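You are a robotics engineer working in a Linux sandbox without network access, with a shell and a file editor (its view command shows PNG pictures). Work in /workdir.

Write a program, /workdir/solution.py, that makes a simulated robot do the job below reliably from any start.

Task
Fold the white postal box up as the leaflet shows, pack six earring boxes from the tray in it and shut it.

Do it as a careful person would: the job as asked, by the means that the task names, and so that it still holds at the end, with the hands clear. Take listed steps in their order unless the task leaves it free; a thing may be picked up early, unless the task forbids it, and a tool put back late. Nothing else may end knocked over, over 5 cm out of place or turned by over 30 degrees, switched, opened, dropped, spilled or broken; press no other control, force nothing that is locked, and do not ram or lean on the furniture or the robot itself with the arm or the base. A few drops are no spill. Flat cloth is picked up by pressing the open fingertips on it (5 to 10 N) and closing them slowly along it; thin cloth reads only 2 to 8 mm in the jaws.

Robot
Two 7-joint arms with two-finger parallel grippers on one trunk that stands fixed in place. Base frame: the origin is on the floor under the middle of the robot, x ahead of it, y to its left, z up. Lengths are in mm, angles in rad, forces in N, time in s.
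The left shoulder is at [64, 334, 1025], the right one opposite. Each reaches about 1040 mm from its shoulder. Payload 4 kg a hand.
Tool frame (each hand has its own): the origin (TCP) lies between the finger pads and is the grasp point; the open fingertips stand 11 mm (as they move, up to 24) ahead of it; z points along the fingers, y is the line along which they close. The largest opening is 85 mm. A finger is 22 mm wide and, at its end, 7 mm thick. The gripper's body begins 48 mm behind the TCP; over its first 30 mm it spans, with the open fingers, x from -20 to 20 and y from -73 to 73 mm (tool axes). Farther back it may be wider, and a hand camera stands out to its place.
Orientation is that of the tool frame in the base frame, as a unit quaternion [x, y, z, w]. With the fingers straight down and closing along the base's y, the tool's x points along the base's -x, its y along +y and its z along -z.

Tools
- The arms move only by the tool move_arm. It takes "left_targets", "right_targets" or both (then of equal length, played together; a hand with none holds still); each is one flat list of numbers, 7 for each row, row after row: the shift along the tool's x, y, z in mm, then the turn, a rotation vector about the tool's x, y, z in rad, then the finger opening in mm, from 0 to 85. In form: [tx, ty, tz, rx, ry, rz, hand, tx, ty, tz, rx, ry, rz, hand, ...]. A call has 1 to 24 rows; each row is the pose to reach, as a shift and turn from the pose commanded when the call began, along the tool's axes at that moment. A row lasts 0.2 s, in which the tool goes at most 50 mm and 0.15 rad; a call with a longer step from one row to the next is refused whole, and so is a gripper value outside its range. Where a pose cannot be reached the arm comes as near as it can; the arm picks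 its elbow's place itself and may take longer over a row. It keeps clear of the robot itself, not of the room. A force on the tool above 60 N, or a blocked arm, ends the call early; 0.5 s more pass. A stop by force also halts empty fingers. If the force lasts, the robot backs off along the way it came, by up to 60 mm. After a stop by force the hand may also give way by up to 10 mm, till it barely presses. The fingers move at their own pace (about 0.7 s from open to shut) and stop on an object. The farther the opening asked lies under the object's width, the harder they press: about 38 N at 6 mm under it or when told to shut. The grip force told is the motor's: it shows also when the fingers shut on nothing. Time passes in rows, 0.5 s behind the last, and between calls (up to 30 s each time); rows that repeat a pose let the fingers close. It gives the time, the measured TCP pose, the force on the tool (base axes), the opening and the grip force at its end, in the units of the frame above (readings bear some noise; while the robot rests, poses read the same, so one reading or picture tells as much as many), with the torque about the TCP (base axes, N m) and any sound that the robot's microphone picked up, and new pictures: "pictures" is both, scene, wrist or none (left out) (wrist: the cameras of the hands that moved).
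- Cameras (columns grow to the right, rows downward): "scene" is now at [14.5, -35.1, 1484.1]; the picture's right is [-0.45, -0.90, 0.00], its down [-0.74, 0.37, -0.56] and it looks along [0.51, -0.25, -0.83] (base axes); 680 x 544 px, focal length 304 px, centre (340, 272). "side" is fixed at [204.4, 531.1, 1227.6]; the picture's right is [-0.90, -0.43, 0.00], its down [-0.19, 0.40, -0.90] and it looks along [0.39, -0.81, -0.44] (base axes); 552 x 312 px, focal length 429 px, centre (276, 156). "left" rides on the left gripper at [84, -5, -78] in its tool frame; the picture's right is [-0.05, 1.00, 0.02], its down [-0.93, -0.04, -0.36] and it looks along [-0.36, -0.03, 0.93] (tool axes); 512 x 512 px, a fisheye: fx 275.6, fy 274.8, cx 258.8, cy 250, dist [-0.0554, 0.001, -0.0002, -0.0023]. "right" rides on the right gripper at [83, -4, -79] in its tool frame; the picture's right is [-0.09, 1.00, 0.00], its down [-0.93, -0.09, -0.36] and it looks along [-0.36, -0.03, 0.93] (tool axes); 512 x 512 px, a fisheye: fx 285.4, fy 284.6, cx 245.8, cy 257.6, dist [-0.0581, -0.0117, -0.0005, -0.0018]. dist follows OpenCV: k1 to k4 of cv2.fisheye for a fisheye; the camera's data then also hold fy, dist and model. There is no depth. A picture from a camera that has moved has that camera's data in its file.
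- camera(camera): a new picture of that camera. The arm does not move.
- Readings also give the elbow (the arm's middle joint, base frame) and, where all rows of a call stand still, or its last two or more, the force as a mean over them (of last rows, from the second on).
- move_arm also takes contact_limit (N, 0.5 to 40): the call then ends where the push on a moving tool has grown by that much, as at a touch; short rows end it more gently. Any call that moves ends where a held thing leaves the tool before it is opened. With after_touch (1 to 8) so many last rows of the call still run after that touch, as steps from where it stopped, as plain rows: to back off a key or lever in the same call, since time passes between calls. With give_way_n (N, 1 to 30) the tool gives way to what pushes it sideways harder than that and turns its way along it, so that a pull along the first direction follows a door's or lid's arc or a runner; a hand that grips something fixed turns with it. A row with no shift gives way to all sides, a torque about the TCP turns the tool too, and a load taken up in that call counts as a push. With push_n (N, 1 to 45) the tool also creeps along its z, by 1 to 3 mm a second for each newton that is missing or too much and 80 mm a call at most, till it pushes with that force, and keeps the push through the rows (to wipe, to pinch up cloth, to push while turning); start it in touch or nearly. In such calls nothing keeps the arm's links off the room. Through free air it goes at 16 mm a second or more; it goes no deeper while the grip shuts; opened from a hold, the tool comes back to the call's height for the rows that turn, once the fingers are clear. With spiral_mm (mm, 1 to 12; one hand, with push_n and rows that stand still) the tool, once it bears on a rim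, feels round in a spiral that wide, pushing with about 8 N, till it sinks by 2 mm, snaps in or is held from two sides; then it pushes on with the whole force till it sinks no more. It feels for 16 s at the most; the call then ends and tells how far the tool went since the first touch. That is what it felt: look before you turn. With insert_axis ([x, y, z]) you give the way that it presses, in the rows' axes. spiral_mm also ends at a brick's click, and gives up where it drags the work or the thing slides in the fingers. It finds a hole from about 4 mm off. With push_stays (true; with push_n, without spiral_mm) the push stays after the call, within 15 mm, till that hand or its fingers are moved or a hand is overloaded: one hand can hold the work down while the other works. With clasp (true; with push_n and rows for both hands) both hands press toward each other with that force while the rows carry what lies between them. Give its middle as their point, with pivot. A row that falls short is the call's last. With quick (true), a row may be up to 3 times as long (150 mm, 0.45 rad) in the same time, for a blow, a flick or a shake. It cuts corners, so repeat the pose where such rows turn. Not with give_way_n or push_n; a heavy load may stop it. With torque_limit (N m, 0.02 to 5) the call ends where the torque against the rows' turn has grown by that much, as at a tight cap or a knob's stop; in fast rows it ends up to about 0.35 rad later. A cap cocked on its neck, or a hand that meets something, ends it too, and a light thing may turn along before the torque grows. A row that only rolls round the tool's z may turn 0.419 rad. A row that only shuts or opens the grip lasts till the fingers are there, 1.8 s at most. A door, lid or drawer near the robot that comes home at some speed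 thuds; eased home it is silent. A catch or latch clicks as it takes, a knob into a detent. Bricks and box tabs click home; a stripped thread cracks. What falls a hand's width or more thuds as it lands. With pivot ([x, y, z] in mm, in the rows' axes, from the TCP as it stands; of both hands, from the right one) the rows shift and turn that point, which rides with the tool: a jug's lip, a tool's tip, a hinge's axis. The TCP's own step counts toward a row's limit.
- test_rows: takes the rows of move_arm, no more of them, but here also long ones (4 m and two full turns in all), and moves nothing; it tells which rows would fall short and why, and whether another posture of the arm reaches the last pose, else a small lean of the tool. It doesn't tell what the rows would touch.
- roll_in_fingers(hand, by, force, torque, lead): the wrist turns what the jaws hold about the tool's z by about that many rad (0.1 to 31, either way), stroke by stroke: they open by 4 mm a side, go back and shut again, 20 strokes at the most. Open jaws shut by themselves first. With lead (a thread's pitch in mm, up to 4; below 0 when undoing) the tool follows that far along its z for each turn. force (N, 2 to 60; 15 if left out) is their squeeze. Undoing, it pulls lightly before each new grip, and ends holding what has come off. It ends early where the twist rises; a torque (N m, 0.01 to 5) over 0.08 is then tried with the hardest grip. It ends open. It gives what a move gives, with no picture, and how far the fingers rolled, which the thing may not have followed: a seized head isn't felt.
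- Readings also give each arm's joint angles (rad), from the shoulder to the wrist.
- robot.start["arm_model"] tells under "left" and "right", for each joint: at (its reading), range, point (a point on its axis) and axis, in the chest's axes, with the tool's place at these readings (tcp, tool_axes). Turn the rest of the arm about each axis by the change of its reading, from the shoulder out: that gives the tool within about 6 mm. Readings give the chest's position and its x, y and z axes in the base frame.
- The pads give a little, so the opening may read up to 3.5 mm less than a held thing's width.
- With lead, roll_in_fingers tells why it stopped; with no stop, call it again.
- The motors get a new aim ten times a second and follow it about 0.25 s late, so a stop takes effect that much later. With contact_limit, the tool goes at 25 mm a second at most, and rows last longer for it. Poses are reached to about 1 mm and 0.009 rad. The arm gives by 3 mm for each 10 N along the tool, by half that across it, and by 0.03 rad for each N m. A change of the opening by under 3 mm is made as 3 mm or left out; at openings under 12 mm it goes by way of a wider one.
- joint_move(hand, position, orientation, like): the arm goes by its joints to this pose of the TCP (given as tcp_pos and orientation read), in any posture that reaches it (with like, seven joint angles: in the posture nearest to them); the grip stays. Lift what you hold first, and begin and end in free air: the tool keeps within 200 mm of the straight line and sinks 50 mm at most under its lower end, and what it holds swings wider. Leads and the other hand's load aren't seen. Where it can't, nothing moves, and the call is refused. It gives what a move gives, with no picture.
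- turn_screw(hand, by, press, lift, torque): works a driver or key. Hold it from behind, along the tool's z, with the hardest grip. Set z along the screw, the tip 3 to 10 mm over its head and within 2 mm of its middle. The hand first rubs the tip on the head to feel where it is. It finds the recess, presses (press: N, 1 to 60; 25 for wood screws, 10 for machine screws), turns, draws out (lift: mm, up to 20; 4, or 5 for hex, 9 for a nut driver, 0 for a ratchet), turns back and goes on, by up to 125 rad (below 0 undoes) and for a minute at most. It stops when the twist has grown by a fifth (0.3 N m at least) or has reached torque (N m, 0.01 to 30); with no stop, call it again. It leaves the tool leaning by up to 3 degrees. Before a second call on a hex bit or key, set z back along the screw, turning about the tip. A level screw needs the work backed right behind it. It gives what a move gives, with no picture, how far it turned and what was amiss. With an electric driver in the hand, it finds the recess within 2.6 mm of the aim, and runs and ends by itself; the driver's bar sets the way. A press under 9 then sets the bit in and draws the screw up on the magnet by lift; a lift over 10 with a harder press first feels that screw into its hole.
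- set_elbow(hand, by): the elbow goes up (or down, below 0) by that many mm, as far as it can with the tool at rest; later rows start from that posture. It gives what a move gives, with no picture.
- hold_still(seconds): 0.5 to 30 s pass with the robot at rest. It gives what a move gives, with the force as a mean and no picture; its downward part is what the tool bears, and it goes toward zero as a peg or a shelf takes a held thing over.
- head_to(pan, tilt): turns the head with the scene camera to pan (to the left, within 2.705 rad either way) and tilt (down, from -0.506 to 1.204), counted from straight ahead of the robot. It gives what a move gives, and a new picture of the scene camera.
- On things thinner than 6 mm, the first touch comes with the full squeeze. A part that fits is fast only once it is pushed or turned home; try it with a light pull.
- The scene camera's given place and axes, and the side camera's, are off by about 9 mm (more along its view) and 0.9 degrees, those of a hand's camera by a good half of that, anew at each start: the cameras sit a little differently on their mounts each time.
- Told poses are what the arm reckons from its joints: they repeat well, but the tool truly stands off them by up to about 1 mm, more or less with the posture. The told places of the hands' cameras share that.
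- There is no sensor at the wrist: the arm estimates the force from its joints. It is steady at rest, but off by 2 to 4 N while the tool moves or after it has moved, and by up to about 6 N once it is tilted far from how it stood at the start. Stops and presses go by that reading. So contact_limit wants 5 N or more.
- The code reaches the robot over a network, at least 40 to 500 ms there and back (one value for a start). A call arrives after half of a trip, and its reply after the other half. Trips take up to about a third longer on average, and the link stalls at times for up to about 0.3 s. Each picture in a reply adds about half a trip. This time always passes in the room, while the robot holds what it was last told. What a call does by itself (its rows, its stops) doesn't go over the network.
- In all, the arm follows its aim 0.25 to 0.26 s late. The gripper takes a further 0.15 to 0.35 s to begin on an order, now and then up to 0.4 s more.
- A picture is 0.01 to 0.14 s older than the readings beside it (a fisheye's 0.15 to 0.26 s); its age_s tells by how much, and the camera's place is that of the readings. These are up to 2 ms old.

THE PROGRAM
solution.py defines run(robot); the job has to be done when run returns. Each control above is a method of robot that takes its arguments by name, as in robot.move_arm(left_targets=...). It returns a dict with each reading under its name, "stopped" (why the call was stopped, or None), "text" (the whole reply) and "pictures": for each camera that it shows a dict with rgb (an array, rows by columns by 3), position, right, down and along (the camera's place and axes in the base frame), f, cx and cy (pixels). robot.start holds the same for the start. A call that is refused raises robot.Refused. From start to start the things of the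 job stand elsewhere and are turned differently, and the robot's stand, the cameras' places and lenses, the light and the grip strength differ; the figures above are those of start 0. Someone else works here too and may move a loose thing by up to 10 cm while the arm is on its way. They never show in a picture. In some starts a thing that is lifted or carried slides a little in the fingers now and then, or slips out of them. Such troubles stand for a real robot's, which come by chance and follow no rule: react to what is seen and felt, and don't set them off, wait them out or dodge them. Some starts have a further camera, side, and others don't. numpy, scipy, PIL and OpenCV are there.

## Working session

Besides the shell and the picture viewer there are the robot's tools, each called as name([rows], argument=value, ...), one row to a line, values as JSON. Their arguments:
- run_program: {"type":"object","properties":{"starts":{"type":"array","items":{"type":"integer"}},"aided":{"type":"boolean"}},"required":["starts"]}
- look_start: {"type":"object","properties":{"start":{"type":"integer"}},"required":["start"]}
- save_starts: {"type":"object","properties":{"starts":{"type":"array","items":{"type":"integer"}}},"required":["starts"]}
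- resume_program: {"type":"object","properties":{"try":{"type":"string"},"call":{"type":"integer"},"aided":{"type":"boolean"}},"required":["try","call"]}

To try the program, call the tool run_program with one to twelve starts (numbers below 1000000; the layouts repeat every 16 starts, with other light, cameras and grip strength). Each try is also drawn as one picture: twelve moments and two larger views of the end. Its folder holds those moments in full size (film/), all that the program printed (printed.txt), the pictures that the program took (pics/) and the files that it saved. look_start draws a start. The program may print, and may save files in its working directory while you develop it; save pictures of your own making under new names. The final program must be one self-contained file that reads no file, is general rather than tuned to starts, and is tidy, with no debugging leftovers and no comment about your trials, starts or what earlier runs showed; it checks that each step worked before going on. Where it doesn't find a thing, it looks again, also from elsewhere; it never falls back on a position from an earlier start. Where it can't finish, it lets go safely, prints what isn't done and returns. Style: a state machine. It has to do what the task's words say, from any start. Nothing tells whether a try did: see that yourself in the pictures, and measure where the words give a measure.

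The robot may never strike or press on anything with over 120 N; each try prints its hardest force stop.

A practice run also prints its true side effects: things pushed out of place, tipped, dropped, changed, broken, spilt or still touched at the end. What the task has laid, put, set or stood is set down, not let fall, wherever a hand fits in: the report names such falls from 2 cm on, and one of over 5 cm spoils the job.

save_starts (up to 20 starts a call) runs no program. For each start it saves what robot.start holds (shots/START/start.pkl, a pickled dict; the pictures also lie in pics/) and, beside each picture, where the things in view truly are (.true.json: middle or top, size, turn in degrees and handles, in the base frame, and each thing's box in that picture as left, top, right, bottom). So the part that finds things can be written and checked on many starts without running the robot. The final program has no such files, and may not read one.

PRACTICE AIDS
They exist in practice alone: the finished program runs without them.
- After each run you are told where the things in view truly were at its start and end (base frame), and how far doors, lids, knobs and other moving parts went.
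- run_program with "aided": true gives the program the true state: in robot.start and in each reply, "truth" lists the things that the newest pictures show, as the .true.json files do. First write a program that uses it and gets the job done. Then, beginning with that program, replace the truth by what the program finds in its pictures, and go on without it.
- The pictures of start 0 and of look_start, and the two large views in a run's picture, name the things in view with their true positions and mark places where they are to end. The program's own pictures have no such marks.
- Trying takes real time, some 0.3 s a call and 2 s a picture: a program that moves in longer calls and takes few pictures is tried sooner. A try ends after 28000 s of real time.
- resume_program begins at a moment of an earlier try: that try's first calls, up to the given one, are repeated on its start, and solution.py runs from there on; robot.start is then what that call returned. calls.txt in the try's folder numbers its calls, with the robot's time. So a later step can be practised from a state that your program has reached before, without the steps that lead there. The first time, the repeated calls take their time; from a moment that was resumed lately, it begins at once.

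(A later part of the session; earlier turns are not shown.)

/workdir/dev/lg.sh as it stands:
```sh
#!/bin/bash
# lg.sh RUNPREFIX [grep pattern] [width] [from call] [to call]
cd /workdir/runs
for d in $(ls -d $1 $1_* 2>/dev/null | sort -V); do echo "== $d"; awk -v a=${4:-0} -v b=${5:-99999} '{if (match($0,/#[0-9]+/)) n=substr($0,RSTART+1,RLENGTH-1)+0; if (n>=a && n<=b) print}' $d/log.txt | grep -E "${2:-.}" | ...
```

```bash
cd /workdir/dev && ./lg.sh 071 'gap=2[57]|rolled |TROUBLE|locked' 170
```

```text
== 071_start127
#213 half rolled | r [-56.7 -0.3 29.7] e=[0.2 1 1.6] f=[0.1 -0.6 5.7] g=30.4
#213 TROUBLE text=forced ERR -1.4,1.8,-0.6
#246 half rolled | r [-57.9 0.4 28.2] e=[-0.3 -0.2 0.2] f=[-1 0.8 5.4] g=30.4
#247 rolling gap=27 | r [-57.2 -0.5 23 ] e=[0.4 1.3 3.1] f=[-0.4 1.3 10.4] g=28 || {top=98.7 inner=20 lfe=94.9}
#249 rolling gap=25.7 | r [-57.6 -1.1 15.3] e=[1 1.2 2.6] f=[-1.1 2.1 6.3] g=27.2 || {y=24 inner=39.2 rfe=92.4 lfe=93}
#251 rolling gap=25.5 | r [-58.2 -0.4 2.8] e=[0.4 0.6 4.8] f=[-0.1 0.4 8.7] g=27.2 || {inner=51.9 rfe=90.7 lfe=91.5}
#251 TROUBLE text=forced ERR -0.4,1.5,0.4
#286 rolling gap=25.4 | r [-61.4 0.4 23.5] e=[-0.2 -1.8 3.1] f=[-2.2 -4.5 7.1] g=28.8 || {inner=49.8 front=81.2}
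#286 half rolled | r [-61.4 0.4 23.5] e=[-0.2 -1.8 3.1] f=[-2.2 -4.5 7.1] g=28.8
#287 rolling gap=27 | r [-58.9 -0.2 21.7] e=[0.2 -0.4 1.8] f=[-0.6 -2 4.3] g=28.4 || {top=88.1 inner=38.7 front=88.3}
#289 rolling gap=25.7 | r [-59.2 -0.1 12.2] e=[0.2 -0.4 -0.5] f=[0.8 2.3 2.5] g=27.6 || {top=96.9 inner=46.3}
#291 rolling gap=25.5 | r [-59.3 0.6 2.6] e=[-0.5 -0.6 4.6] f=[-3 -1.8 10.7] g=27.6 || {inner=51.6}
#295 rolled force=13.6 | r [-69.1 0.2 4 ] e=[-0.2 -0.6 -1 ] f=[-1.6 3 -2.9] g=9.2 || {inner=108.7 front=89.9}
#301 locked clicks=2 | r [-62.4 -0.3 38.7] e=[0.2 1.6 9.7] f=[-4.9 0.8 20.7] g=0 || {top=93.7 inner=85.1}
```

```bash
cd /workdir/dev && sed -i '/FORCE: raise/d' p5_job.py && ./build.py --maxt 8 && df -h /workdir | tail -1 && du -sh ../runs
```

```text
/dev/vda        252G  4.8G   77G   6% /
2.9G	../runs
```

run_program(starts=[127,200,201,202,203,204,205,206,210,211], aided=true)

```text
start 127: the program ran to its end; ended at 1361 s after 716 calls; force stops 0; side effects: none; picture: runs/072_start127/film.png
truly, at the start (base frame, mm): white postal box middle [435.0, 22.0, 749.0], turned -40.0 degrees; earring box middle [477.0, -218.0, 760.0], turned 115.0 degrees; white postal box inside top [436.0, 23.0, 751.0], turned -40.0 degrees; earring box middle [611.0, -289.0, 760.0], turned 38.0 degrees; earring box middle [532.0, -298.0, 760.0], turned 164.0 degrees; earring box middle [467.0, -283.0, 760.0], turned -119.0 degrees; earring box middle [546.0, -224.0, 760.0], turned -74.0 degrees; earring box middle [608.0, -222.0, 760.0], turned -31.0 degrees; white postal box left side middle [350.0, 92.0, 749.0], turned to 0.0 degrees (shut 90.0, open 0.0); white postal box front wall middle [379.0, -46.0, 749.0], turned to -0.0 degrees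 (shut 90.0, open 0.0); white postal box left front ear middle [294.0, 24.0, 749.0], turned to 0.0 degrees (shut 90.0, open 0.0); white postal box wall top middle [365.0, -62.0, 749.0], turned to -0.0 degrees (shut 90.0, open 0.0); white postal box inner wall middle [351.0, -79.0, 749.0], turned to 0.0 degrees (shut 90.0, open 0.0); white postal box back wall middle [491.0, 90.0, 749.0], turned to -0.0 degrees (shut 90.0, open 0.0); white postal box left back ear middle [406.0, 159.0, 749.0], turned to 0.0 degrees (shut 90.0, open 0.0); white postal box right side middle [520.0, -48.0, 749.0], turned to 0.0 degrees (shut 90.0, open 0.0)
truly, at the end (base frame, mm): white postal box middle [449.0, -36.0, 749.0], turned 0.0 degrees; earring box middle [398.0, -8.0, 759.0], turned 90.0 degrees; white postal box inside top [449.0, -34.0, 751.0], turned 0.0 degrees; earring box middle [499.0, -8.0, 759.0], turned -90.0 degrees; earring box middle [400.0, -54.0, 759.0], turned -91.0 degrees; earring box middle [500.0, -54.0, 759.0], turned 0.0 degrees; earring box middle [449.0, -61.0, 759.0], turned -89.0 degrees; earring box middle [450.0, -4.0, 759.0], turned -90.0 degrees; plain roller middle [428.0, 380.0, 776.0], turned -91.0 degrees; pressure screw middle [507.0, 373.0, 777.0], turned -91.0 degrees; grooved roller middle [358.0, 372.0, 776.0], turned -91.0 degrees; hand wheel middle [544.0, 284.0, 805.0], turned 89.0 degrees; pressure screw middle [569.0, 372.0, 777.0], turned -91.0 degrees; tray middle [541.0, -250.0, 753.0], turned -93.0 degrees; bridge nut middle [328.0, 554.0, 755.0], turned -91.0 degrees; bridge plate middle [404.0, 585.0, 754.0], turned -91.0 degrees
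truly, parts that move: white postal box left side turns from 90 (shut) to 0 (open) degrees: 0 at the start, 0 to 157.1 on the way, 90.6 at the end; white postal box front wall turns from 90 (shut) to 0 (open) degrees: -0 at the start, -0 to 91.6 on the way, 89.1 at the end; white postal box left front ear turns from 90 (shut) to 0 (open) degrees: 0 at the start, -68 to 160.2 on the way, 89.5 at the end; white postal box wall top turns from 90 (shut) to 0 (open) degrees: -0 at the start, -0 to 98.6 on the way, 93.6 at the end; white postal box inner wall turns from 90 (shut) to 0 (open) degrees: 0 at the start, 0 to 108.8 on the way, 85.3 at the end; white postal box back wall turns from 90 (shut) to 0 (open) degrees: -0 at the start, -0.2 to 91.2 on the way, 84 at the end; white postal box left back ear turns from 90 (shut) to 0 (open) degrees: 0 at the start, -68 to 170.6 on the way, 90.4 at the end; white postal box right side turns from 90 (shut) to 0 (open) degrees: 0 at the start, 0 to 155.9 on the way, 92 at the end
roll_front: the inner wall has not come over
shut_lid: the flap does not go in
check_lid: stopped in row 2 (right hand): the arm was blocked (hand on the other arm); the commanded pose is now the measured one
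check_lid: the lid stands open by 13 degrees
check_lid: the lid stands open by 8 degrees
check_lid: stopped in row 12 (right hand): the arm was blocked (hand on the other arm); the commanded pose is now the measured one
check_lid: the box is not as expected
Not done: check lid. 6 of six earring boxes are packed.

start 200: the program ran to its end; ended at 1051 s after 563 calls; force stops 0; side effects: none; picture: runs/072_start200/film.png
truly, at the start (base frame, mm): white postal box middle [513.0, -67.0, 735.0], turned -105.0 degrees; earring box middle [539.0, -295.0, 746.0], turned -64.0 degrees; white postal box inside top [515.0, -67.0, 737.0], turned -105.0 degrees; earring box middle [672.0, -381.0, 746.0], turned -88.0 degrees; earring box middle [608.0, -366.0, 746.0], turned 10.0 degrees; earring box middle [599.0, -297.0, 746.0], turned 29.0 degrees; earring box middle [692.0, -311.0, 746.0], turned -168.0 degrees; earring box middle [540.0, -363.0, 746.0], turned 76.0 degrees; white postal box inner wall middle [387.0, -34.0, 735.0], turned to 0.0 degrees (shut 90.0, open 0.0); white postal box wall top middle [407.0, -39.0, 735.0], turned to -0.0 degrees (shut 90.0, open 0.0); white postal box front wall middle [428.0, -45.0, 735.0], turned to -0.0 degrees (shut 90.0, open 0.0); white postal box left front ear middle [456.0, 62.0, 735.0], turned to 0.0 degrees (shut 90.0, open 0.0); white postal box right front ear middle [400.0, -151.0, 735.0], turned to 0.0 degrees (shut 90.0, open 0.0); white postal box left side middle [541.0, 40.0, 735.0], turned to 0.0 degrees (shut 90.0, open 0.0); white postal box right side middle [486.0, -174.0, 735.0], turned to 0.0 degrees (shut 90.0, open 0.0); white postal box back wall middle [598.0, -89.0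, 735.0], turned to -0.0 degrees (shut 90.0, open 0.0)
truly, at the end (base frame, mm): white postal box middle [449.0, -56.0, 735.0], turned -2.0 degrees; earring box middle [399.0, -25.0, 745.0], turned -2.0 degrees; white postal box inside top [449.0, -54.0, 737.0], turned -2.0 degrees; earring box middle [500.0, -31.0, 745.0], turned -3.0 degrees; earring box middle [398.0, -69.0, 745.0], turned 178.0 degrees; earring box middle [498.0, -75.0, 745.0], turned 177.0 degrees; earring box middle [447.0, -81.0, 745.0], turned 88.0 degrees; earring box middle [450.0, -24.0, 745.0], turned -92.0 degrees; white postal box lid middle [449.0, -49.0, 772.0], turned to 93.9 degrees (shut 90.0, open 0.0); white postal box wall top middle [446.0, -122.0, 772.0], turned to 91.9 degrees (shut 90.0, open 0.0); white postal box lid flap middle [446.0, -114.0, 757.0], turned to 85.1 degrees (shut 90.0, open 0.0); white postal box inner wall middle [446.0, -118.0, 754.0], turned to 87.0 degrees (shut 90.0, open 0.0); white postal box front wall middle [446.0, -125.0, 754.0], turned to 89.2 degrees (shut 90.0, open 0.0); white postal box left lid wing middle [363.0, -48.0, 758.0], turned to 96.3 degrees (shut 90.0, open 0.0); white postal box left front ear middle [377.0, -119.0, 753.0], turned to 89.5 degrees (shut 90.0, open 0.0); white postal box left side middle [357.0, -52.0, 754.0], turned to 90.8 degrees (shut 90.0, open 0.0)
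truly, parts that move: white postal box inner wall turns from 90 (shut) to 0 (open) degrees: 0 at the start, 0 to 109.2 on the way, 87 at the end; white postal box wall top turns from 90 (shut) to 0 (open) degrees: -0 at the start, -0 to 98.6 on the way, 91.9 at the end; white postal box front wall turns from 90 (shut) to 0 (open) degrees: -0 at the start, -0 to 91.7 on the way, 89.2 at the end; white postal box left front ear turns from 90 (shut) to 0 (open) degrees: 0 at the start, -64.8 to 159.5 on the way, 89.5 at the end; white postal box right front ear turns from 90 (shut) to 0 (open) degrees: 0 at the start, -27.9 to 160.4 on the way, 89.5 at the end; white postal box left side turns from 90 (shut) to 0 (open) degrees: 0 at the start, 0 to 156.1 on the way, 90.8 at the end; white postal box right side turns from 90 (shut) to 0 (open) degrees: 0 at the start, 0 to 146.3 on the way, 90 at the end; white postal box back wall turns from 90 (shut) to 0 (open) degrees: -0 at the start, -0.2 to 91.3 on the way, 86.9 at the end
The box is folded, packed with six earring boxes and shut.

start 201: the program ran to its end; ended at 155 s after 92 calls; force stops 0; side effects: none; picture: runs/072_start201/film.png
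truly, at the start (base frame, mm): white postal box middle [399.0, -124.0, 739.0], turned -85.0 degrees; earring box middle [609.0, -399.0, 749.0], turned -91.0 degrees; white postal box inside top [401.0, -124.0, 740.0], turned -85.0 degrees; earring box middle [536.0, -335.0, 749.0], turned -132.0 degrees; earring box middle [605.0, -335.0, 749.0], turned 27.0 degrees; earring box middle [534.0, -401.0, 749.0], turned -85.0 degrees; earring box middle [456.0, -336.0, 749.0], turned -53.0 degrees; earring box middle [473.0, -401.0, 749.0], turned -110.0 degrees; tray middle [540.0, -371.0, 743.0], turned 97.0 degrees; spray bottle middle [172.0, -736.0, 892.0], turned 88.0 degrees; white postal box back wall middle [487.0, -117.0, 739.0], turned to -0.0 degrees (shut 90.0, open 0.0); white postal box left back ear middle [477.0, -8.0, 739.0], turned to 0.0 degrees (shut 90.0, open 0.0); white postal box left side middle [390.0, -14.0, 739.0], turned to 0.0 degrees (shut 90.0, open 0.0); white postal box lid middle [569.0, -110.0, 739.0], turned to -0.0 degrees (shut 90.0, open 0.0); white postal box left lid wing middle [563.0, -9.0, 739.0], turned to 0.0 degrees (shut 90.0, open 0.0); white postal box front wall middle [312.0, -132.0, 739.0], turned to -0.0 degrees (shut 90.0, open 0.0)
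truly, at the end (base frame, mm): white postal box middle [399.0, -124.0, 739.0], turned -85.0 degrees; earring box middle [609.0, -399.0, 749.0], turned -91.0 degrees; white postal box inside top [401.0, -124.0, 740.0], turned -85.0 degrees; earring box middle [536.0, -335.0, 749.0], turned -132.0 degrees; earring box middle [605.0, -335.0, 749.0], turned 27.0 degrees; earring box middle [534.0, -401.0, 749.0], turned -85.0 degrees; earring box middle [456.0, -336.0, 749.0], turned -53.0 degrees; earring box middle [473.0, -401.0, 749.0], turned -110.0 degrees; pressure screw middle [478.0, 324.0, 766.0], turned -85.0 degrees; plain roller middle [399.0, 322.0, 765.0], turned -85.0 degrees; pressure screw middle [540.0, 330.0, 766.0], turned -85.0 degrees; grooved roller middle [330.0, 307.0, 765.0], turned -85.0 degrees; hand wheel middle [524.0, 240.0, 794.0], turned 95.0 degrees; tray middle [540.0, -371.0, 743.0], turned 97.0 degrees; bridge plate middle [353.0, 524.0, 743.0], turned -85.0 degrees; white postal box right side middle [408.0, -234.0, 739.0], turned to 0.0 degrees (shut 90.0, open 0.0)
truly, parts that move: white postal box back wall turns from 90 (shut) to 0 (open) degrees: -0 at the start, -0 to -0 on the way, 0 at the end; white postal box left back ear turns from 90 (shut) to 0 (open) degrees: 0 at the start, 0 to 0 on the way, 0 at the end; white postal box left side turns from 90 (shut) to 0 (open) degrees: 0 at the start, 0 to 0 on the way, 0 at the end; white postal box lid turns from 90 (shut) to 0 (open) degrees: -0 at the start, -0 to -0 on the way, -0 at the end; white postal box left lid wing turns from 90 (shut) to 0 (open) degrees: 0 at the start, 0 to 0 on the way, 0 at the end; white postal box front wall turns from 90 (shut) to 0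 (open) degrees: -0 at the start, -0 to -0 on the way, -0 at the end; white postal box right side turns from 90 (shut) to 0 (open) degrees: 0 at the start, 0 to 0 on the way, 0 at the end; white postal box right front ear turns from 90 (shut) to 0 (open) degrees: 0 at the start, 0 to 0 on the way, -0 at the end
fold_first_side: the box has moved
fold_first_side: the box has moved
fold_first_side: the box has moved
fold_first_side: the box has moved
fold_first_side: the box has moved
Not done: fold first side, fold second side, fold front ears, raise front, roll front, lock front, fold back ears, raise back, fold far wing, fold near wing, fold tuck, pick case, place case, shut lid, check lid. 0 of six earring boxes are packed.

start 202: the program ran to its end; ended at 1371 s after 609 calls; force stops 0; side effects: none; picture: runs/072_start202/film.png
truly, at the start (base frame, mm): white postal box middle [464.0, -1.0, 736.0], turned -97.0 degrees; earring box middle [616.0, -268.0, 746.0], turned 30.0 degrees; white postal box inside top [465.0, -2.0, 737.0], turned -97.0 degrees; earring box middle [453.0, -209.0, 746.0], turned -98.0 degrees; earring box middle [524.0, -276.0, 746.0], turned -109.0 degrees; earring box middle [456.0, -270.0, 746.0], turned 163.0 degrees; earring box middle [545.0, -211.0, 746.0], turned 162.0 degrees; earring box middle [621.0, -201.0, 746.0], turned 23.0 degrees; tray middle [538.0, -234.0, 740.0], turned -92.0 degrees; white postal box front wall middle [376.0, 9.0, 736.0], turned to -0.0 degrees (shut 90.0, open 0.0); white postal box wall top middle [355.0, 12.0, 736.0], turned to -0.0 degrees (shut 90.0, open 0.0); white postal box inner wall middle [333.0, 15.0, 736.0], turned to 0.0 degrees (shut 90.0, open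 0.0); white postal box right front ear middle [362.0, -99.0, 736.0], turned to 0.0 degrees (shut 90.0, open 0.0); white postal box left front ear middle [389.0, 119.0, 736.0], turned to 0.0 degrees (shut 90.0, open 0.0); white postal box right side middle [450.0, -111.0, 736.0], turned to 0.0 degrees (shut 90.0, open 0.0); white postal box left side middle [477.0, 108.0, 736.0], turned to 0.0 degrees (shut 90.0, open 0.0)
truly, at the end (base frame, mm): white postal box middle [451.0, -38.0, 736.0], turned 1.0 degrees; earring box middle [400.0, -12.0, 745.0], turned 91.0 degrees; white postal box inside top [451.0, -36.0, 737.0], turned 1.0 degrees; earring box middle [500.0, -9.0, 745.0], turned -178.0 degrees; earring box middle [402.0, -56.0, 745.0], turned -88.0 degrees; earring box middle [501.0, -57.0, 745.0], turned -88.0 degrees; earring box middle [450.0, -63.0, 745.0], turned -88.0 degrees; earring box middle [450.0, -7.0, 745.0], turned -88.0 degrees; white postal box lid middle [451.0, -31.0, 772.0], turned to 94.1 degrees (shut 90.0, open 0.0); white postal box wall top middle [452.0, -104.0, 773.0], turned to 88.5 degrees (shut 90.0, open 0.0); white postal box lid flap middle [452.0, -96.0, 758.0], turned to 84.9 degrees (shut 90.0, open 0.0); white postal box inner wall middle [452.0, -100.0, 755.0], turned to 90.4 degrees (shut 90.0, open 0.0); white postal box front wall middle [452.0, -107.0, 755.0], turned to 89.1 degrees (shut 90.0, open 0.0); white postal box right lid wing middle [537.0, -32.0, 759.0], turned to 96.7 degrees (shut 90.0, open 0.0); white postal box left lid wing middle [366.0, -34.0, 759.0], turned to 98.9 degrees (shut 90.0, open 0.0); white postal box back wall middle [450.0, 32.0, 755.0], turned to 86.3 degrees (shut 90.0,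 open 0.0)
truly, parts that move: white postal box front wall turns from 90 (shut) to 0 (open) degrees: -0 at the start, -0 to 91.6 on the way, 89.1 at the end; white postal box wall top turns from 90 (shut) to 0 (open) degrees: -0 at the start, -0 to 98.7 on the way, 88.5 at the end; white postal box inner wall turns from 90 (shut) to 0 (open) degrees: 0 at the start, 0 to 109.2 on the way, 90.4 at the end; white postal box right front ear turns from 90 (shut) to 0 (open) degrees: 0 at the start, -29.6 to 157.1 on the way, 89.4 at the end; white postal box left front ear turns from 90 (shut) to 0 (open) degrees: 0 at the start, -68.6 to 163.2 on the way, 89.4 at the end; white postal box right side turns from 90 (shut) to 0 (open) degrees: 0 at the start, 0 to 146.7 on the way, 88.9 at the end; white postal box left side turns from 90 (shut) to 0 (open) degrees: 0 at the start, 0 to 157.2 on the way, 89.8 at the end; white postal box left back ear turns from 90 (shut) to 0 (open) degrees: 0 at the start, -68.6 to 169 on the way, 100 at the end
pick_case: the earring box is not between the fingers
The box is folded, packed with six earring boxes and shut.

start 203: the program ran to its end; ended at 1312 s after 609 calls; force stops 0; side effects: none; picture: runs/072_start203/film.png
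truly, at the start (base frame, mm): white postal box middle [438.0, -64.0, 737.0], turned -100.0 degrees; earring box middle [524.0, -306.0, 747.0], turned 114.0 degrees; white postal box inside top [440.0, -64.0, 738.0], turned -100.0 degrees; earring box middle [584.0, -312.0, 747.0], turned 103.0 degrees; earring box middle [441.0, -307.0, 747.0], turned -178.0 degrees; earring box middle [519.0, -384.0, 747.0], turned 54.0 degrees; earring box middle [454.0, -374.0, 747.0], turned -73.0 degrees; earring box middle [591.0, -388.0, 747.0], turned -140.0 degrees; white postal box back wall middle [524.0, -79.0, 737.0], turned to -0.0 degrees (shut 90.0, open 0.0); white postal box lid middle [606.0, -94.0, 737.0], turned to -0.0 degrees (shut 90.0, open 0.0); white postal box left back ear middle [543.0, 29.0, 737.0], turned to 0.0 degrees (shut 90.0, open 0.0); white postal box right back ear middle [504.0, -187.0, 737.0], turned to 0.0 degrees (shut 90.0, open 0.0); white postal box left lid wing middle [626.0, 5.0, 737.0], turned to 0.0 degrees (shut 90.0, open 0.0); white postal box right lid wing middle [590.0, -193.0, 737.0], turned to 0.0 degrees (shut 90.0, open 0.0); white postal box lid flap middle [682.0, -108.0, 737.0], turned to 0.0 degrees (shut 90.0, open 0.0); white postal box left side middle [457.0, 45.0, 737.0], turned to 0.0 degrees (shut 90.0, open 0.0)
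truly, at the end (base frame, mm): white postal box middle [445.0, -81.0, 737.0], turned -2.0 degrees; earring box middle [445.0, -47.0, 746.0], turned 87.0 degrees; white postal box inside top [445.0, -79.0, 738.0], turned -2.0 degrees; earring box middle [396.0, -51.0, 746.0], turned 177.0 degrees; earring box middle [496.0, -54.0, 746.0], turned -92.0 degrees; earring box middle [394.0, -95.0, 746.0], turned 88.0 degrees; earring box middle [494.0, -100.0, 746.0], turned -3.0 degrees; earring box middle [444.0, -103.0, 746.0], turned 177.0 degrees; white postal box lid middle [446.0, -73.0, 774.0], turned to 93.7 degrees (shut 90.0, open 0.0); white postal box wall top middle [443.0, -147.0, 774.0], turned to 86.7 degrees (shut 90.0, open 0.0); white postal box lid flap middle [443.0, -138.0, 760.0], turned to 85.3 degrees (shut 90.0, open 0.0); white postal box inner wall middle [443.0, -143.0, 756.0], turned to 92.2 degrees (shut 90.0, open 0.0); white postal box right lid wing middle [531.0, -79.0, 760.0], turned to 95.7 degrees (shut 90.0, open 0.0); white postal box back wall middle [448.0, -10.0, 756.0], turned to 86.3 degrees (shut 90.0, open 0.0); white postal box front wall middle [443.0, -150.0, 756.0], turned to 89.2 degrees (shut 90.0, open 0.0); white postal box left lid wing middle [360.0, -72.0, 760.0], turned to 95.1 degrees (shut 90.0, open 0.0)
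truly, parts that move: white postal box back wall turns from 90 (shut) to 0 (open) degrees: -0 at the start, -0.1 to 91.1 on the way, 86.3 at the end; white postal box lid turns from 90 (shut) to 0 (open) degrees: -0 at the start, -0 to 93.7 on the way, 93.7 at the end; white postal box left back ear turns from 90 (shut) to 0 (open) degrees: 0 at the start, -67.4 to 168.2 on the way, 98.7 at the end; white postal box right back ear turns from 90 (shut) to 0 (open) degrees: 0 at the start, -30.8 to 165.8 on the way, 98 at the end; white postal box left lid wing turns from 90 (shut) to 0 (open) degrees: 0 at the start, 0 to 159.2 on the way, 95.1 at the end; white postal box right lid wing turns from 90 (shut) to 0 (open) degrees: 0 at the start, 0 to 160.3 on the way, 95.7 at the end; white postal box lid flap turns from 90 (shut) to 0 (open) degrees: 0 at the start, 0 to 100.9 on the way, 85.3 at the end; white postal box left side turns from 90 (shut) to 0 (open) degrees: 0 at the start, 0 to 156.9 on the way, 91 at the end
pick_case: the fingers do not get beside the earring box
The box is folded, packed with six earring boxes and shut.

start 204: the program ran to its end; ended at 1220 s after 578 calls; force stops 0; side effects: none; picture: runs/072_start204/film.png
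truly, at the start (base frame, mm): white postal box middle [526.0, -14.0, 751.0], turned 19.0 degrees; earring box middle [522.0, -250.0, 762.0], turned -159.0 degrees; white postal box inside top [526.0, -12.0, 753.0], turned 19.0 degrees; earring box middle [611.0, -219.0, 762.0], turned 90.0 degrees; earring box middle [601.0, -306.0, 762.0], turned -92.0 degrees; earring box middle [543.0, -316.0, 762.0], turned -19.0 degrees; earring box middle [460.0, -258.0, 762.0], turned -140.0 degrees; earring box middle [471.0, -337.0, 762.0], turned 160.0 degrees; white postal box left back ear middle [394.0, 33.0, 751.0], turned to 0.0 degrees (shut 90.0, open 0.0); tray middle [537.0, -281.0, 755.0], turned -80.0 degrees; white postal box left lid wing middle [376.0, 118.0, 751.0], turned to 0.0 degrees (shut 90.0, open 0.0); white postal box left side middle [422.0, -49.0, 751.0], turned to 0.0 degrees (shut 90.0, open 0.0); white postal box back wall middle [498.0, 69.0, 751.0], turned to -0.0 degrees (shut 90.0, open 0.0); white postal box lid middle [472.0, 147.0, 751.0], turned to -0.0 degrees (shut 90.0, open 0.0); white postal box left front ear middle [450.0, -133.0, 751.0], turned to 0.0 degrees (shut 90.0, open 0.0); white postal box lid flap middle [447.0, 221.0, 751.0], turned to 0.0 degrees (shut 90.0, open 0.0)
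truly, at the end (base frame, mm): white postal box middle [450.0, -19.0, 751.0], turned -3.0 degrees; earring box middle [401.0, 11.0, 761.0], turned -93.0 degrees; white postal box inside top [450.0, -17.0, 753.0], turned -3.0 degrees; earring box middle [501.0, 6.0, 761.0], turned -93.0 degrees; earring box middle [398.0, -32.0, 761.0], turned 87.0 degrees; earring box middle [497.0, -41.0, 761.0], turned 177.0 degrees; earring box middle [448.0, -42.0, 761.0], turned -93.0 degrees; earring box middle [451.0, 14.0, 761.0], turned 176.0 degrees; white postal box lid middle [450.0, -12.0, 787.0], turned to 94.5 degrees (shut 90.0, open 0.0); white postal box wall top middle [446.0, -85.0, 788.0], turned to 86.6 degrees (shut 90.0, open 0.0); white postal box back wall middle [454.0, 51.0, 770.0], turned to 86.6 degrees (shut 90.0, open 0.0); white postal box lid flap middle [447.0, -76.0, 771.0], turned to 84.6 degrees (shut 90.0, open 0.0); white postal box left lid wing middle [365.0, -9.0, 773.0], turned to 97.0 degrees (shut 90.0, open 0.0); white postal box inner wall middle [447.0, -81.0, 770.0], turned to 92.2 degrees (shut 90.0, open 0.0); white postal box front wall middle [446.0, -88.0, 770.0], turned to 89.2 degrees (shut 90.0, open 0.0); white postal box left side middle [359.0, -14.0, 770.0], turned to 90.9 degrees (shut 90.0, open 0.0)
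truly, parts that move: white postal box left back ear turns from 90 (shut) to 0 (open) degrees: 0 at the start, -69 to 165.8 on the way, 98.2 at the end; white postal box left lid wing turns from 90 (shut) to 0 (open) degrees: 0 at the start, 0 to 162.3 on the way, 97 at the end; white postal box left side turns from 90 (shut) to 0 (open) degrees: 0 at the start, 0 to 157.4 on the way, 90.9 at the end; white postal box back wall turns from 90 (shut) to 0 (open) degrees: -0 at the start, -0.1 to 91.1 on the way, 86.6 at the end; white postal box lid turns from 90 (shut) to 0 (open) degrees: -0 at the start, -0 to 94.5 on the way, 94.5 at the end; white postal box left front ear turns from 90 (shut) to 0 (open) degrees: 0 at the start, -69 to 162.9 on the way, 89.5 at the end; white postal box lid flap turns from 90 (shut) to 0 (open) degrees: 0 at the start, 0 to 102.8 on the way, 84.6 at the end; white postal box right back ear turns from 90 (shut) to 0 (open) degrees: 0 at the start, -29.9 to 165.2 on the way, 97.7 at the end
pick_case: the fingers do not get beside the earring box
The box is folded, packed with six earring boxes and shut.

start 205: the program ran to its end; ended at 1071 s after 571 calls; force stops 0; side effects: none; picture: runs/072_start205/film.png
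truly, at the start (base frame, mm): white postal box middle [483.0, -16.0, 747.0], turned -7.0 degrees; earring box middle [680.0, -316.0, 757.0], turned -23.0 degrees; white postal box inside top [483.0, -14.0, 748.0], turned -7.0 degrees; earring box middle [532.0, -260.0, 757.0], turned -170.0 degrees; earring box middle [638.0, -377.0, 757.0], turned 102.0 degrees; earring box middle [525.0, -316.0, 757.0], turned -83.0 degrees; earring box middle [619.0, -286.0, 757.0], turned 42.0 degrees; earring box middle [572.0, -352.0, 757.0], turned -32.0 degrees; white postal box back wall middle [494.0, 71.0, 747.0], turned to -0.0 degrees (shut 90.0, open 0.0); white postal box right back ear middle [603.0, 56.0, 747.0], turned to 0.0 degrees (shut 90.0, open 0.0); white postal box right side middle [592.0, -30.0, 747.0], turned to 0.0 degrees (shut 90.0, open 0.0); white postal box lid middle [505.0, 153.0, 747.0], turned to -0.0 degrees (shut 90.0, open 0.0); white postal box right lid wing middle [605.0, 142.0, 747.0], turned to 0.0 degrees (shut 90.0, open 0.0); white postal box front wall middle [472.0, -103.0, 747.0], turned to -0.0 degrees (shut 90.0, open 0.0); white postal box right front ear middle [581.0, -118.0, 747.0], turned to 0.0 degrees (shut 90.0, open 0.0); hand wheel middle [607.0, 256.0, 803.0], turned 84.0 degrees
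truly, at the end (base frame, mm): white postal box middle [451.0, -55.0, 747.0], turned 0.0 degrees; earring box middle [401.0, -25.0, 756.0], turned 90.0 degrees; white postal box inside top [451.0, -53.0, 748.0], turned 0.0 degrees; earring box middle [500.0, -25.0, 756.0], turned -90.0 degrees; earring box middle [400.0, -72.0, 756.0], turned 179.0 degrees; earring box middle [501.0, -74.0, 756.0], turned 179.0 degrees; earring box middle [451.0, -79.0, 756.0], turned 90.0 degrees; earring box middle [451.0, -24.0, 756.0], turned 0.0 degrees; white postal box lid middle [451.0, -48.0, 784.0], turned to 93.4 degrees (shut 90.0, open 0.0); white postal box wall top middle [451.0, -121.0, 784.0], turned to 87.5 degrees (shut 90.0, open 0.0); white postal box lid flap middle [451.0, -112.0, 769.0], turned to 85.7 degrees (shut 90.0, open 0.0); white postal box left lid wing middle [366.0, -50.0, 770.0], turned to 95.7 degrees (shut 90.0, open 0.0); white postal box inner wall middle [451.0, -117.0, 766.0], turned to 91.4 degrees (shut 90.0, open 0.0); white postal box front wall middle [451.0, -124.0, 766.0], turned to 89.1 degrees (shut 90.0, open 0.0); white postal box back wall middle [452.0, 16.0, 766.0], turned to 86.7 degrees (shut 90.0, open 0.0); white postal box left side middle [360.0, -54.0, 766.0], turned to 89.9 degrees (shut 90.0, open 0.0)
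truly, parts that move: white postal box back wall turns from 90 (shut) to 0 (open) degrees: -0 at the start, -0.1 to 91.3 on the way, 86.7 at the end; white postal box right back ear turns from 90 (shut) to 0 (open) degrees: 0 at the start, -27.9 to 164.1 on the way, 97.2 at the end; white postal box right side turns from 90 (shut) to 0 (open) degrees: 0 at the start, 0 to 146.3 on the way, 88.8 at the end; white postal box lid turns from 90 (shut) to 0 (open) degrees: -0 at the start, -0 to 93.4 on the way, 93.4 at the end; white postal box right lid wing turns from 90 (shut) to 0 (open) degrees: 0 at the start, 0 to 160.3 on the way, 95.6 at the end; white postal box front wall turns from 90 (shut) to 0 (open) degrees: -0 at the start, -0 to 91.6 on the way, 89.1 at the end; white postal box right front ear turns from 90 (shut) to 0 (open) degrees: 0 at the start, -28 to 157.2 on the way, 89.4 at the end; white postal box lid flap turns from 90 (shut) to 0 (open) degrees: 0 at the start, 0 to 103.9 on the way, 85.7 at the end
The box is folded, packed with six earring boxes and shut.

start 206: the program ran to its end; ended at 1085 s after 569 calls; force stops 0; side effects: none; picture: runs/072_start206/film.png
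truly, at the start (base frame, mm): white postal box middle [431.0, 70.0, 749.0], turned -57.0 degrees; earring box middle [553.0, -133.0, 759.0], turned -147.0 degrees; white postal box inside top [432.0, 71.0, 750.0], turned -57.0 degrees; earring box middle [458.0, -270.0, 759.0], turned 30.0 degrees; earring box middle [585.0, -209.0, 759.0], turned 160.0 degrees; earring box middle [518.0, -235.0, 759.0], turned -124.0 degrees; earring box middle [494.0, -180.0, 759.0], turned -149.0 degrees; earring box middle [435.0, -201.0, 759.0], turned 177.0 degrees; white postal box back wall middle [505.0, 117.0, 749.0], turned to -0.0 degrees (shut 90.0, open 0.0); white postal box lid middle [574.0, 162.0, 749.0], turned to -0.0 degrees (shut 90.0, open 0.0); white postal box right back ear middle [563.0, 24.0, 749.0], turned to 0.0 degrees (shut 90.0, open 0.0); white postal box right lid wing middle [631.0, 78.0, 749.0], turned to 0.0 degrees (shut 90.0, open 0.0); white postal box left back ear middle [445.0, 209.0, 749.0], turned to 0.0 degrees (shut 90.0, open 0.0); white postal box right side middle [490.0, -23.0, 749.0], turned to 0.0 degrees (shut 90.0, open 0.0); white postal box left lid wing middle [522.0, 248.0, 749.0], turned to 0.0 degrees (shut 90.0, open 0.0); white postal box lid flap middle [640.0, 204.0, 749.0], turned to 0.0 degrees (shut 90.0, open 0.0)
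truly, at the end (base frame, mm): white postal box middle [440.0, -17.0, 749.0], turned -2.0 degrees; earring box middle [390.0, 11.0, 758.0], turned 178.0 degrees; white postal box inside top [440.0, -15.0, 750.0], turned -2.0 degrees; earring box middle [491.0, 8.0, 758.0], turned 178.0 degrees; earring box middle [389.0, -29.0, 758.0], turned 177.0 degrees; earring box middle [489.0, -35.0, 758.0], turned -3.0 degrees; earring box middle [441.0, -41.0, 758.0], turned -92.0 degrees; earring box middle [440.0, 15.0, 758.0], turned 178.0 degrees; white postal box lid middle [440.0, -10.0, 784.0], turned to 94.5 degrees (shut 90.0, open 0.0); white postal box wall top middle [438.0, -83.0, 786.0], turned to 86.5 degrees (shut 90.0, open 0.0); white postal box lid flap middle [438.0, -75.0, 769.0], turned to 84.7 degrees (shut 90.0, open 0.0); white postal box back wall middle [442.0, 53.0, 767.0], turned to 86.6 degrees (shut 90.0, open 0.0); white postal box inner wall middle [438.0, -79.0, 768.0], turned to 92.4 degrees (shut 90.0, open 0.0); white postal box left lid wing middle [355.0, -9.0, 771.0], turned to 95.1 degrees (shut 90.0, open 0.0); white postal box front wall middle [438.0, -86.0, 767.0], turned to 89.2 degrees (shut 90.0, open 0.0); white postal box left side middle [349.0, -14.0, 767.0], turned to 90.9 degrees (shut 90.0, open 0.0)
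truly, parts that move: white postal box back wall turns from 90 (shut) to 0 (open) degrees: -0 at the start, -0.3 to 91.1 on the way, 86.6 at the end; white postal box lid turns from 90 (shut) to 0 (open) degrees: -0 at the start, -0 to 94.5 on the way, 94.5 at the end; white postal box right back ear turns from 90 (shut) to 0 (open) degrees: 0 at the start, -28 to 167.9 on the way, 99.7 at the end; white postal box right lid wing turns from 90 (shut) to 0 (open) degrees: 0 at the start, 0 to 160.4 on the way, 95.7 at the end; white postal box left back ear turns from 90 (shut) to 0 (open) degrees: 0 at the start, -71.7 to 167.4 on the way, 99.5 at the end; white postal box right side turns from 90 (shut) to 0 (open) degrees: 0 at the start, 0 to 146.3 on the way, 90 at the end; white postal box left lid wing turns from 90 (shut) to 0 (open) degrees: 0 at the start, 0 to 159.3 on the way, 95.1 at the end; white postal box lid flap turns from 90 (shut) to 0 (open) degrees: 0 at the start, 0 to 100 on the way, 84.7 at the end
The box is folded, packed with six earring boxes and shut.

start 210: the program ran to its end; ended at 1264 s after 584 calls; force stops 0; side effects: none; picture: runs/072_start210/film.png
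truly, at the start (base frame, mm): white postal box middle [431.0, -87.0, 735.0], turned -81.0 degrees; earring box middle [473.0, -246.0, 745.0], turned 84.0 degrees; white postal box inside top [432.0, -87.0, 736.0], turned -81.0 degrees; earring box middle [468.0, -315.0, 745.0], turned 70.0 degrees; earring box middle [388.0, -338.0, 745.0], turned -76.0 degrees; earring box middle [535.0, -316.0, 745.0], turned -29.0 degrees; earring box middle [538.0, -250.0, 745.0], turned -132.0 degrees; earring box middle [403.0, -260.0, 745.0], turned 130.0 degrees; white postal box left side middle [413.0, 22.0, 735.0], turned to 0.0 degrees (shut 90.0, open 0.0); white postal box left front ear middle [326.0, 7.0, 735.0], turned to -0.0 degrees (shut 90.0, open 0.0); white postal box front wall middle [344.0, -101.0, 735.0], turned to 0.0 degrees (shut 90.0, open 0.0); white postal box wall top middle [322.0, -104.0, 735.0], turned to -0.0 degrees (shut 90.0, open 0.0); white postal box inner wall middle [301.0, -108.0, 735.0], turned to -0.0 degrees (shut 90.0, open 0.0); white postal box left back ear middle [499.0, 35.0, 734.0], turned to 0.0 degrees (shut 90.0, open 0.0); white postal box back wall middle [517.0, -73.0, 734.0], turned to -0.0 degrees (shut 90.0, open 0.0); white postal box right side middle [448.0, -196.0, 735.0], turned to -0.0 degrees (shut 90.0, open 0.0)
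truly, at the end (base frame, mm): white postal box middle [444.0, -51.0, 734.0], turned 0.0 degrees; earring box middle [393.0, -22.0, 744.0], turned 90.0 degrees; white postal box inside top [444.0, -50.0, 736.0], turned 0.0 degrees; earring box middle [494.0, -23.0, 744.0], turned -180.0 degrees; earring box middle [393.0, -67.0, 744.0], turned 1.0 degrees; earring box middle [494.0, -68.0, 744.0], turned 90.0 degrees; earring box middle [445.0, -75.0, 744.0], turned 0.0 degrees; earring box middle [445.0, -19.0, 744.0], turned -90.0 degrees; white postal box lid middle [444.0, -44.0, 771.0], turned to 93.4 degrees (shut 90.0, open 0.0); white postal box wall top middle [444.0, -117.0, 772.0], turned to 89.4 degrees (shut 90.0, open 0.0); white postal box back wall middle [444.0, 19.0, 753.0], turned to 86.6 degrees (shut 90.0, open 0.0); white postal box left lid wing middle [358.0, -47.0, 758.0], turned to 95.9 degrees (shut 90.0, open 0.0); white postal box lid flap middle [444.0, -109.0, 757.0], turned to 85.6 degrees (shut 90.0, open 0.0); white postal box left back ear middle [374.0, 13.0, 753.0], turned to 94.3 degrees (shut 90.0, open 0.0); white postal box inner wall middle [444.0, -114.0, 753.0], turned to 89.5 degrees (shut 90.0, open 0.0); white postal box right lid wing middle [530.0, -47.0, 758.0], turned to 95.7 degrees (shut 90.0, open 0.0)
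truly, parts that move: white postal box left side turns from 90 (shut) to 0 (open) degrees: 0 at the start, 0 to 157.3 on the way, 90 at the end; white postal box left front ear turns from 90 (shut) to 0 (open) degrees: -0 at the start, -68.8 to 160.8 on the way, 89.5 at the end; white postal box front wall turns from 90 (shut) to 0 (open) degrees: 0 at the start, 0 to 91.7 on the way, 89.1 at the end; white postal box wall top turns from 90 (shut) to 0 (open) degrees: -0 at the start, -0 to 98.6 on the way, 89.4 at the end; white postal box inner wall turns from 90 (shut) to 0 (open) degrees: -0 at the start, -0 to 101.3 on the way, 89.5 at the end; white postal box left back ear turns from 90 (shut) to 0 (open) degrees: 0 at the start, -68.8 to 169.4 on the way, 94.3 at the end; white postal box back wall turns from 90 (shut) to 0 (open) degrees: -0 at the start, -0.2 to 91.2 on the way, 86.6 at the end; white postal box right side turns from 90 (shut) to 0 (open) degrees: -0 at the start, -0 to 147.1 on the way, 88.9 at the end
The box is folded, packed with six earring boxes and shut.

start 211: the program ran to its end; ended at 1297 s after 559 calls; force stops 0; side effects: none; picture: runs/072_start211/film.png
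truly, at the start (base frame, mm): white postal box middle [513.0, 7.0, 738.0], turned 55.0 degrees; earring box middle [536.0, -227.0, 748.0], turned 33.0 degrees; white postal box inside top [512.0, 8.0, 739.0], turned 55.0 degrees; earring box middle [558.0, -303.0, 748.0], turned 161.0 degrees; earring box middle [475.0, -244.0, 748.0], turned 151.0 degrees; earring box middle [416.0, -245.0, 748.0], turned -91.0 degrees; earring box middle [418.0, -309.0, 748.0], turned 170.0 degrees; earring box middle [478.0, -329.0, 748.0], turned 105.0 degrees; white postal box left back ear middle [379.0, -34.0, 738.0], turned to 0.0 degrees (shut 90.0, open 0.0); white postal box left lid wing middle [314.0, 23.0, 738.0], turned to 0.0 degrees (shut 90.0, open 0.0); white postal box back wall middle [441.0, 57.0, 738.0], turned to -0.0 degrees (shut 90.0, open 0.0); white postal box lid middle [373.0, 104.0, 738.0], turned to -0.0 degrees (shut 90.0, open 0.0); white postal box left side middle [451.0, -84.0, 738.0], turned to 0.0 degrees (shut 90.0, open 0.0); white postal box lid flap middle [309.0, 148.0, 738.0], turned to 0.0 degrees (shut 90.0, open 0.0); white postal box right back ear middle [504.0, 147.0, 738.0], turned to 0.0 degrees (shut 90.0, open 0.0); white postal box left front ear middle [523.0, -134.0, 738.0], turned to 0.0 degrees (shut 90.0, open 0.0)
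truly, at the end (base frame, mm): white postal box middle [457.0, -1.0, 738.0], turned 1.0 degrees; earring box middle [406.0, 28.0, 747.0], turned 91.0 degrees; white postal box inside top [457.0, 1.0, 739.0], turned 1.0 degrees; earring box middle [505.0, 27.0, 747.0], turned 91.0 degrees; earring box middle [406.0, -18.0, 747.0], turned 91.0 degrees; earring box middle [507.0, -17.0, 747.0], turned 1.0 degrees; earring box middle [457.0, -26.0, 747.0], turned 2.0 degrees; earring box middle [456.0, 31.0, 747.0], turned -178.0 degrees; white postal box lid middle [457.0, 6.0, 775.0], turned to 93.1 degrees (shut 90.0, open 0.0); white postal box wall top middle [458.0, -67.0, 775.0], turned to 90.2 degrees (shut 90.0, open 0.0); white postal box lid flap middle [458.0, -59.0, 761.0], turned to 85.9 degrees (shut 90.0, open 0.0); white postal box left lid wing middle [372.0, 2.0, 762.0], turned to 96.1 degrees (shut 90.0, open 0.0); white postal box inner wall middle [458.0, -63.0, 757.0], turned to 88.7 degrees (shut 90.0, open 0.0); white postal box front wall middle [458.0, -70.0, 757.0], turned to 89.1 degrees (shut 90.0, open 0.0); white postal box left side middle [366.0, -2.0, 757.0], turned to 89.9 degrees (shut 90.0, open 0.0); white postal box left front ear middle [390.0, -68.0, 756.0], turned to 89.4 degrees (shut 90.0, open 0.0)
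truly, parts that move: white postal box left back ear turns from 90 (shut) to 0 (open) degrees: 0 at the start, -68.3 to 167.3 on the way, 99 at the end; white postal box left lid wing turns from 90 (shut) to 0 (open) degrees: 0 at the start, 0 to 160.8 on the way, 96.1 at the end; white postal box back wall turns from 90 (shut) to 0 (open) degrees: -0 at the start, -0.3 to 91.2 on the way, 89.8 at the end; white postal box lid turns from 90 (shut) to 0 (open) degrees: -0 at the start, -0 to 93.1 on the way, 93.1 at the end; white postal box left side turns from 90 (shut) to 0 (open) degrees: 0 at the start, 0 to 157.1 on the way, 89.9 at the end; white postal box lid flap turns from 90 (shut) to 0 (open) degrees: 0 at the start, 0 to 102.7 on the way, 85.9 at the end; white postal box right back ear turns from 90 (shut) to 0 (open) degrees: 0 at the start, -62.1 to 170.7 on the way, 101.7 at the end; white postal box left front ear turns from 90 (shut) to 0 (open) degrees: 0 at the start, -68.3 to 156.6 on the way, 89.4 at the end
The box is folded, packed with six earring boxes and shut.
```

```bash
cd /workdir/dev; ./lg.sh 072_start201 '.' 200 | head -40
```

```text
== 072_start201
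#0 STATE name=find_blank Q [0.8 0.7 0.1 0.8 -0 1.7 2.4] [0 0.3 0.7 1.8 -0.2 1.1 -2.4] || {x=399 y=-124 z=737 yaw=5}
#5 found score=0.77 share=0.91
#5 STATE name=calibrate Q [0.7 0.2 1 1.8 -0.2 1.3 -0.7] [0.1 0.1 0.3 1.8 -0 1.3 -0.8] ERR -29.9,-9.5,-0.6
#35 calibrated share=0.30 ERR -15.2,-1.3,-0
#35 STATE name=fold_first_side Q [0.8 0.2 1.2 1.8 -0.2 1.3 -0.6] [0.3 0.1 0.5 1.8 -0.1 1.3 -0.8] ERR -15.2,-1.3,-0
#38 side side=left hand=left ERR -15.2,-1.3,-0
#42 confirm share=0.05 moved=0.90 ERR -15.2,-1.3,-0
#42 TROUBLE text=the box has moved ERR -15.2,-1.3,-0
 at [('fold_first_side', 1213), ('fold_side', 1055), ('hold', 960), ('reach', 953), ('confirm', 891)]
#42 STATE name=recover Q [0.8 0.2 1.2 1.8 -0.2 1.3 -0.6] [0.4 0.4 0.3 2.2 -0.8 0.7 -1 ] ERR -15.2,-1.3,-0
#47 found score=0.79 share=0.87 ERR -15.2,-1.3,-0
#47 STATE name=fold_first_side Q [0.8 0.2 1.2 1.8 -0.2 1.3 -0.6] [0.3 0.1 0.5 1.8 -0.1 1.3 -0.8] ERR -15.4,-1.2,-0.1
#50 side side=left hand=left ERR -15.4,-1.2,-0.1
#54 confirm share=0.06 moved=2 ERR -15.4,-1.2,-0.1
#54 TROUBLE text=the box has moved ERR -15.4,-1.2,-0.1
 at [('fold_first_side', 1213), ('fold_side', 1055), ('hold', 960), ('reach', 953), ('confirm', 891)]
#54 STATE name=recover Q [0.8 0.2 1.2 1.8 -0.2 1.3 -0.6] [0.4 0.4 0.3 2.2 -0.8 0.7 -1 ] ERR -15.4,-1.2,-0.1
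#59 found score=0.79 share=0.90 ERR -15.4,-1.2,-0.1
#59 STATE name=fold_first_side Q [0.8 0.2 1.2 1.8 -0.2 1.3 -0.6] [0.2 0.1 0.5 1.8 -0.1 1.3 -0.8] ERR -15.4,-1.2,-0.1
#62 side side=left hand=left ERR -15.4,-1.2,-0.1
#66 confirm share=0.05 moved=0.65 ERR -15.4,-1.2,-0.1
#66 TROUBLE text=the box has moved ERR -15.4,-1.2,-0.1
 at [('fold_first_side', 1213), ('fold_side', 1055), ('hold', 960), ('reach', 953), ('confirm', 891)]
#66 STATE name=recover Q [0.8 0.2 1.2 1.8 -0.2 1.3 -0.6] [0.4 0.4 0.3 2.2 -0.8 0.7 -1 ] ERR -15.4,-1.2,-0.1
#71 found score=0.79 share=0.90 ERR -15.4,-1.2,-0.1
#71 STATE name=fold_first_side Q [0.8 0.2 1.2 1.8 -0.2 1.3 -0.6] [0.2 0.1 0.5 1.8 -0.1 1.3 -0.8] ERR -15.4,-1.2,-0.1
#74 side side=left hand=left ERR -15.4,-1.2,-0.1
#78 confirm share=0.07 moved=0.26 ERR -15.4,-1.2,-0.1
#78 TROUBLE text=the box has moved ERR -15.4,-1.2,-0.1
 at [('fold_first_side', 1213), ('fold_side', 1055), ('hold', 960), ('reach', 953), ('confirm', 891)]
#78 STATE name=recover Q [0.8 0.2 1.2 1.8 -0.2 1.3 -0.6] [0.4 0.4 0.3 2.2 -0.8 0.7 -1 ] ERR -15.4,-1.2,-0.1
#83 found score=0.79 share=0.90 ERR -15.4,-1.2,-0.1
#83 STATE name=fold_first_side Q [0.8 0.2 1.2 1.8 -0.2 1.3 -0.6] [0.2 0.1 0.5 1.8 -0.1 1.3 -0.8] ERR -15.4,-1.2,-0.1
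#86 side side=left hand=left ERR -15.4,-1.2,-0.1
#90 confirm share=0.06 moved=0.24 ERR -15.4,-1.2,-0.1
#90 TROUBLE text=the box has moved ERR -15.4,-1.2,-0.1
 at [('fold_first_side', 1213), ('fold_side', 1055), ('hold', 960), ('reach', 953), ('confirm', 891)]
```

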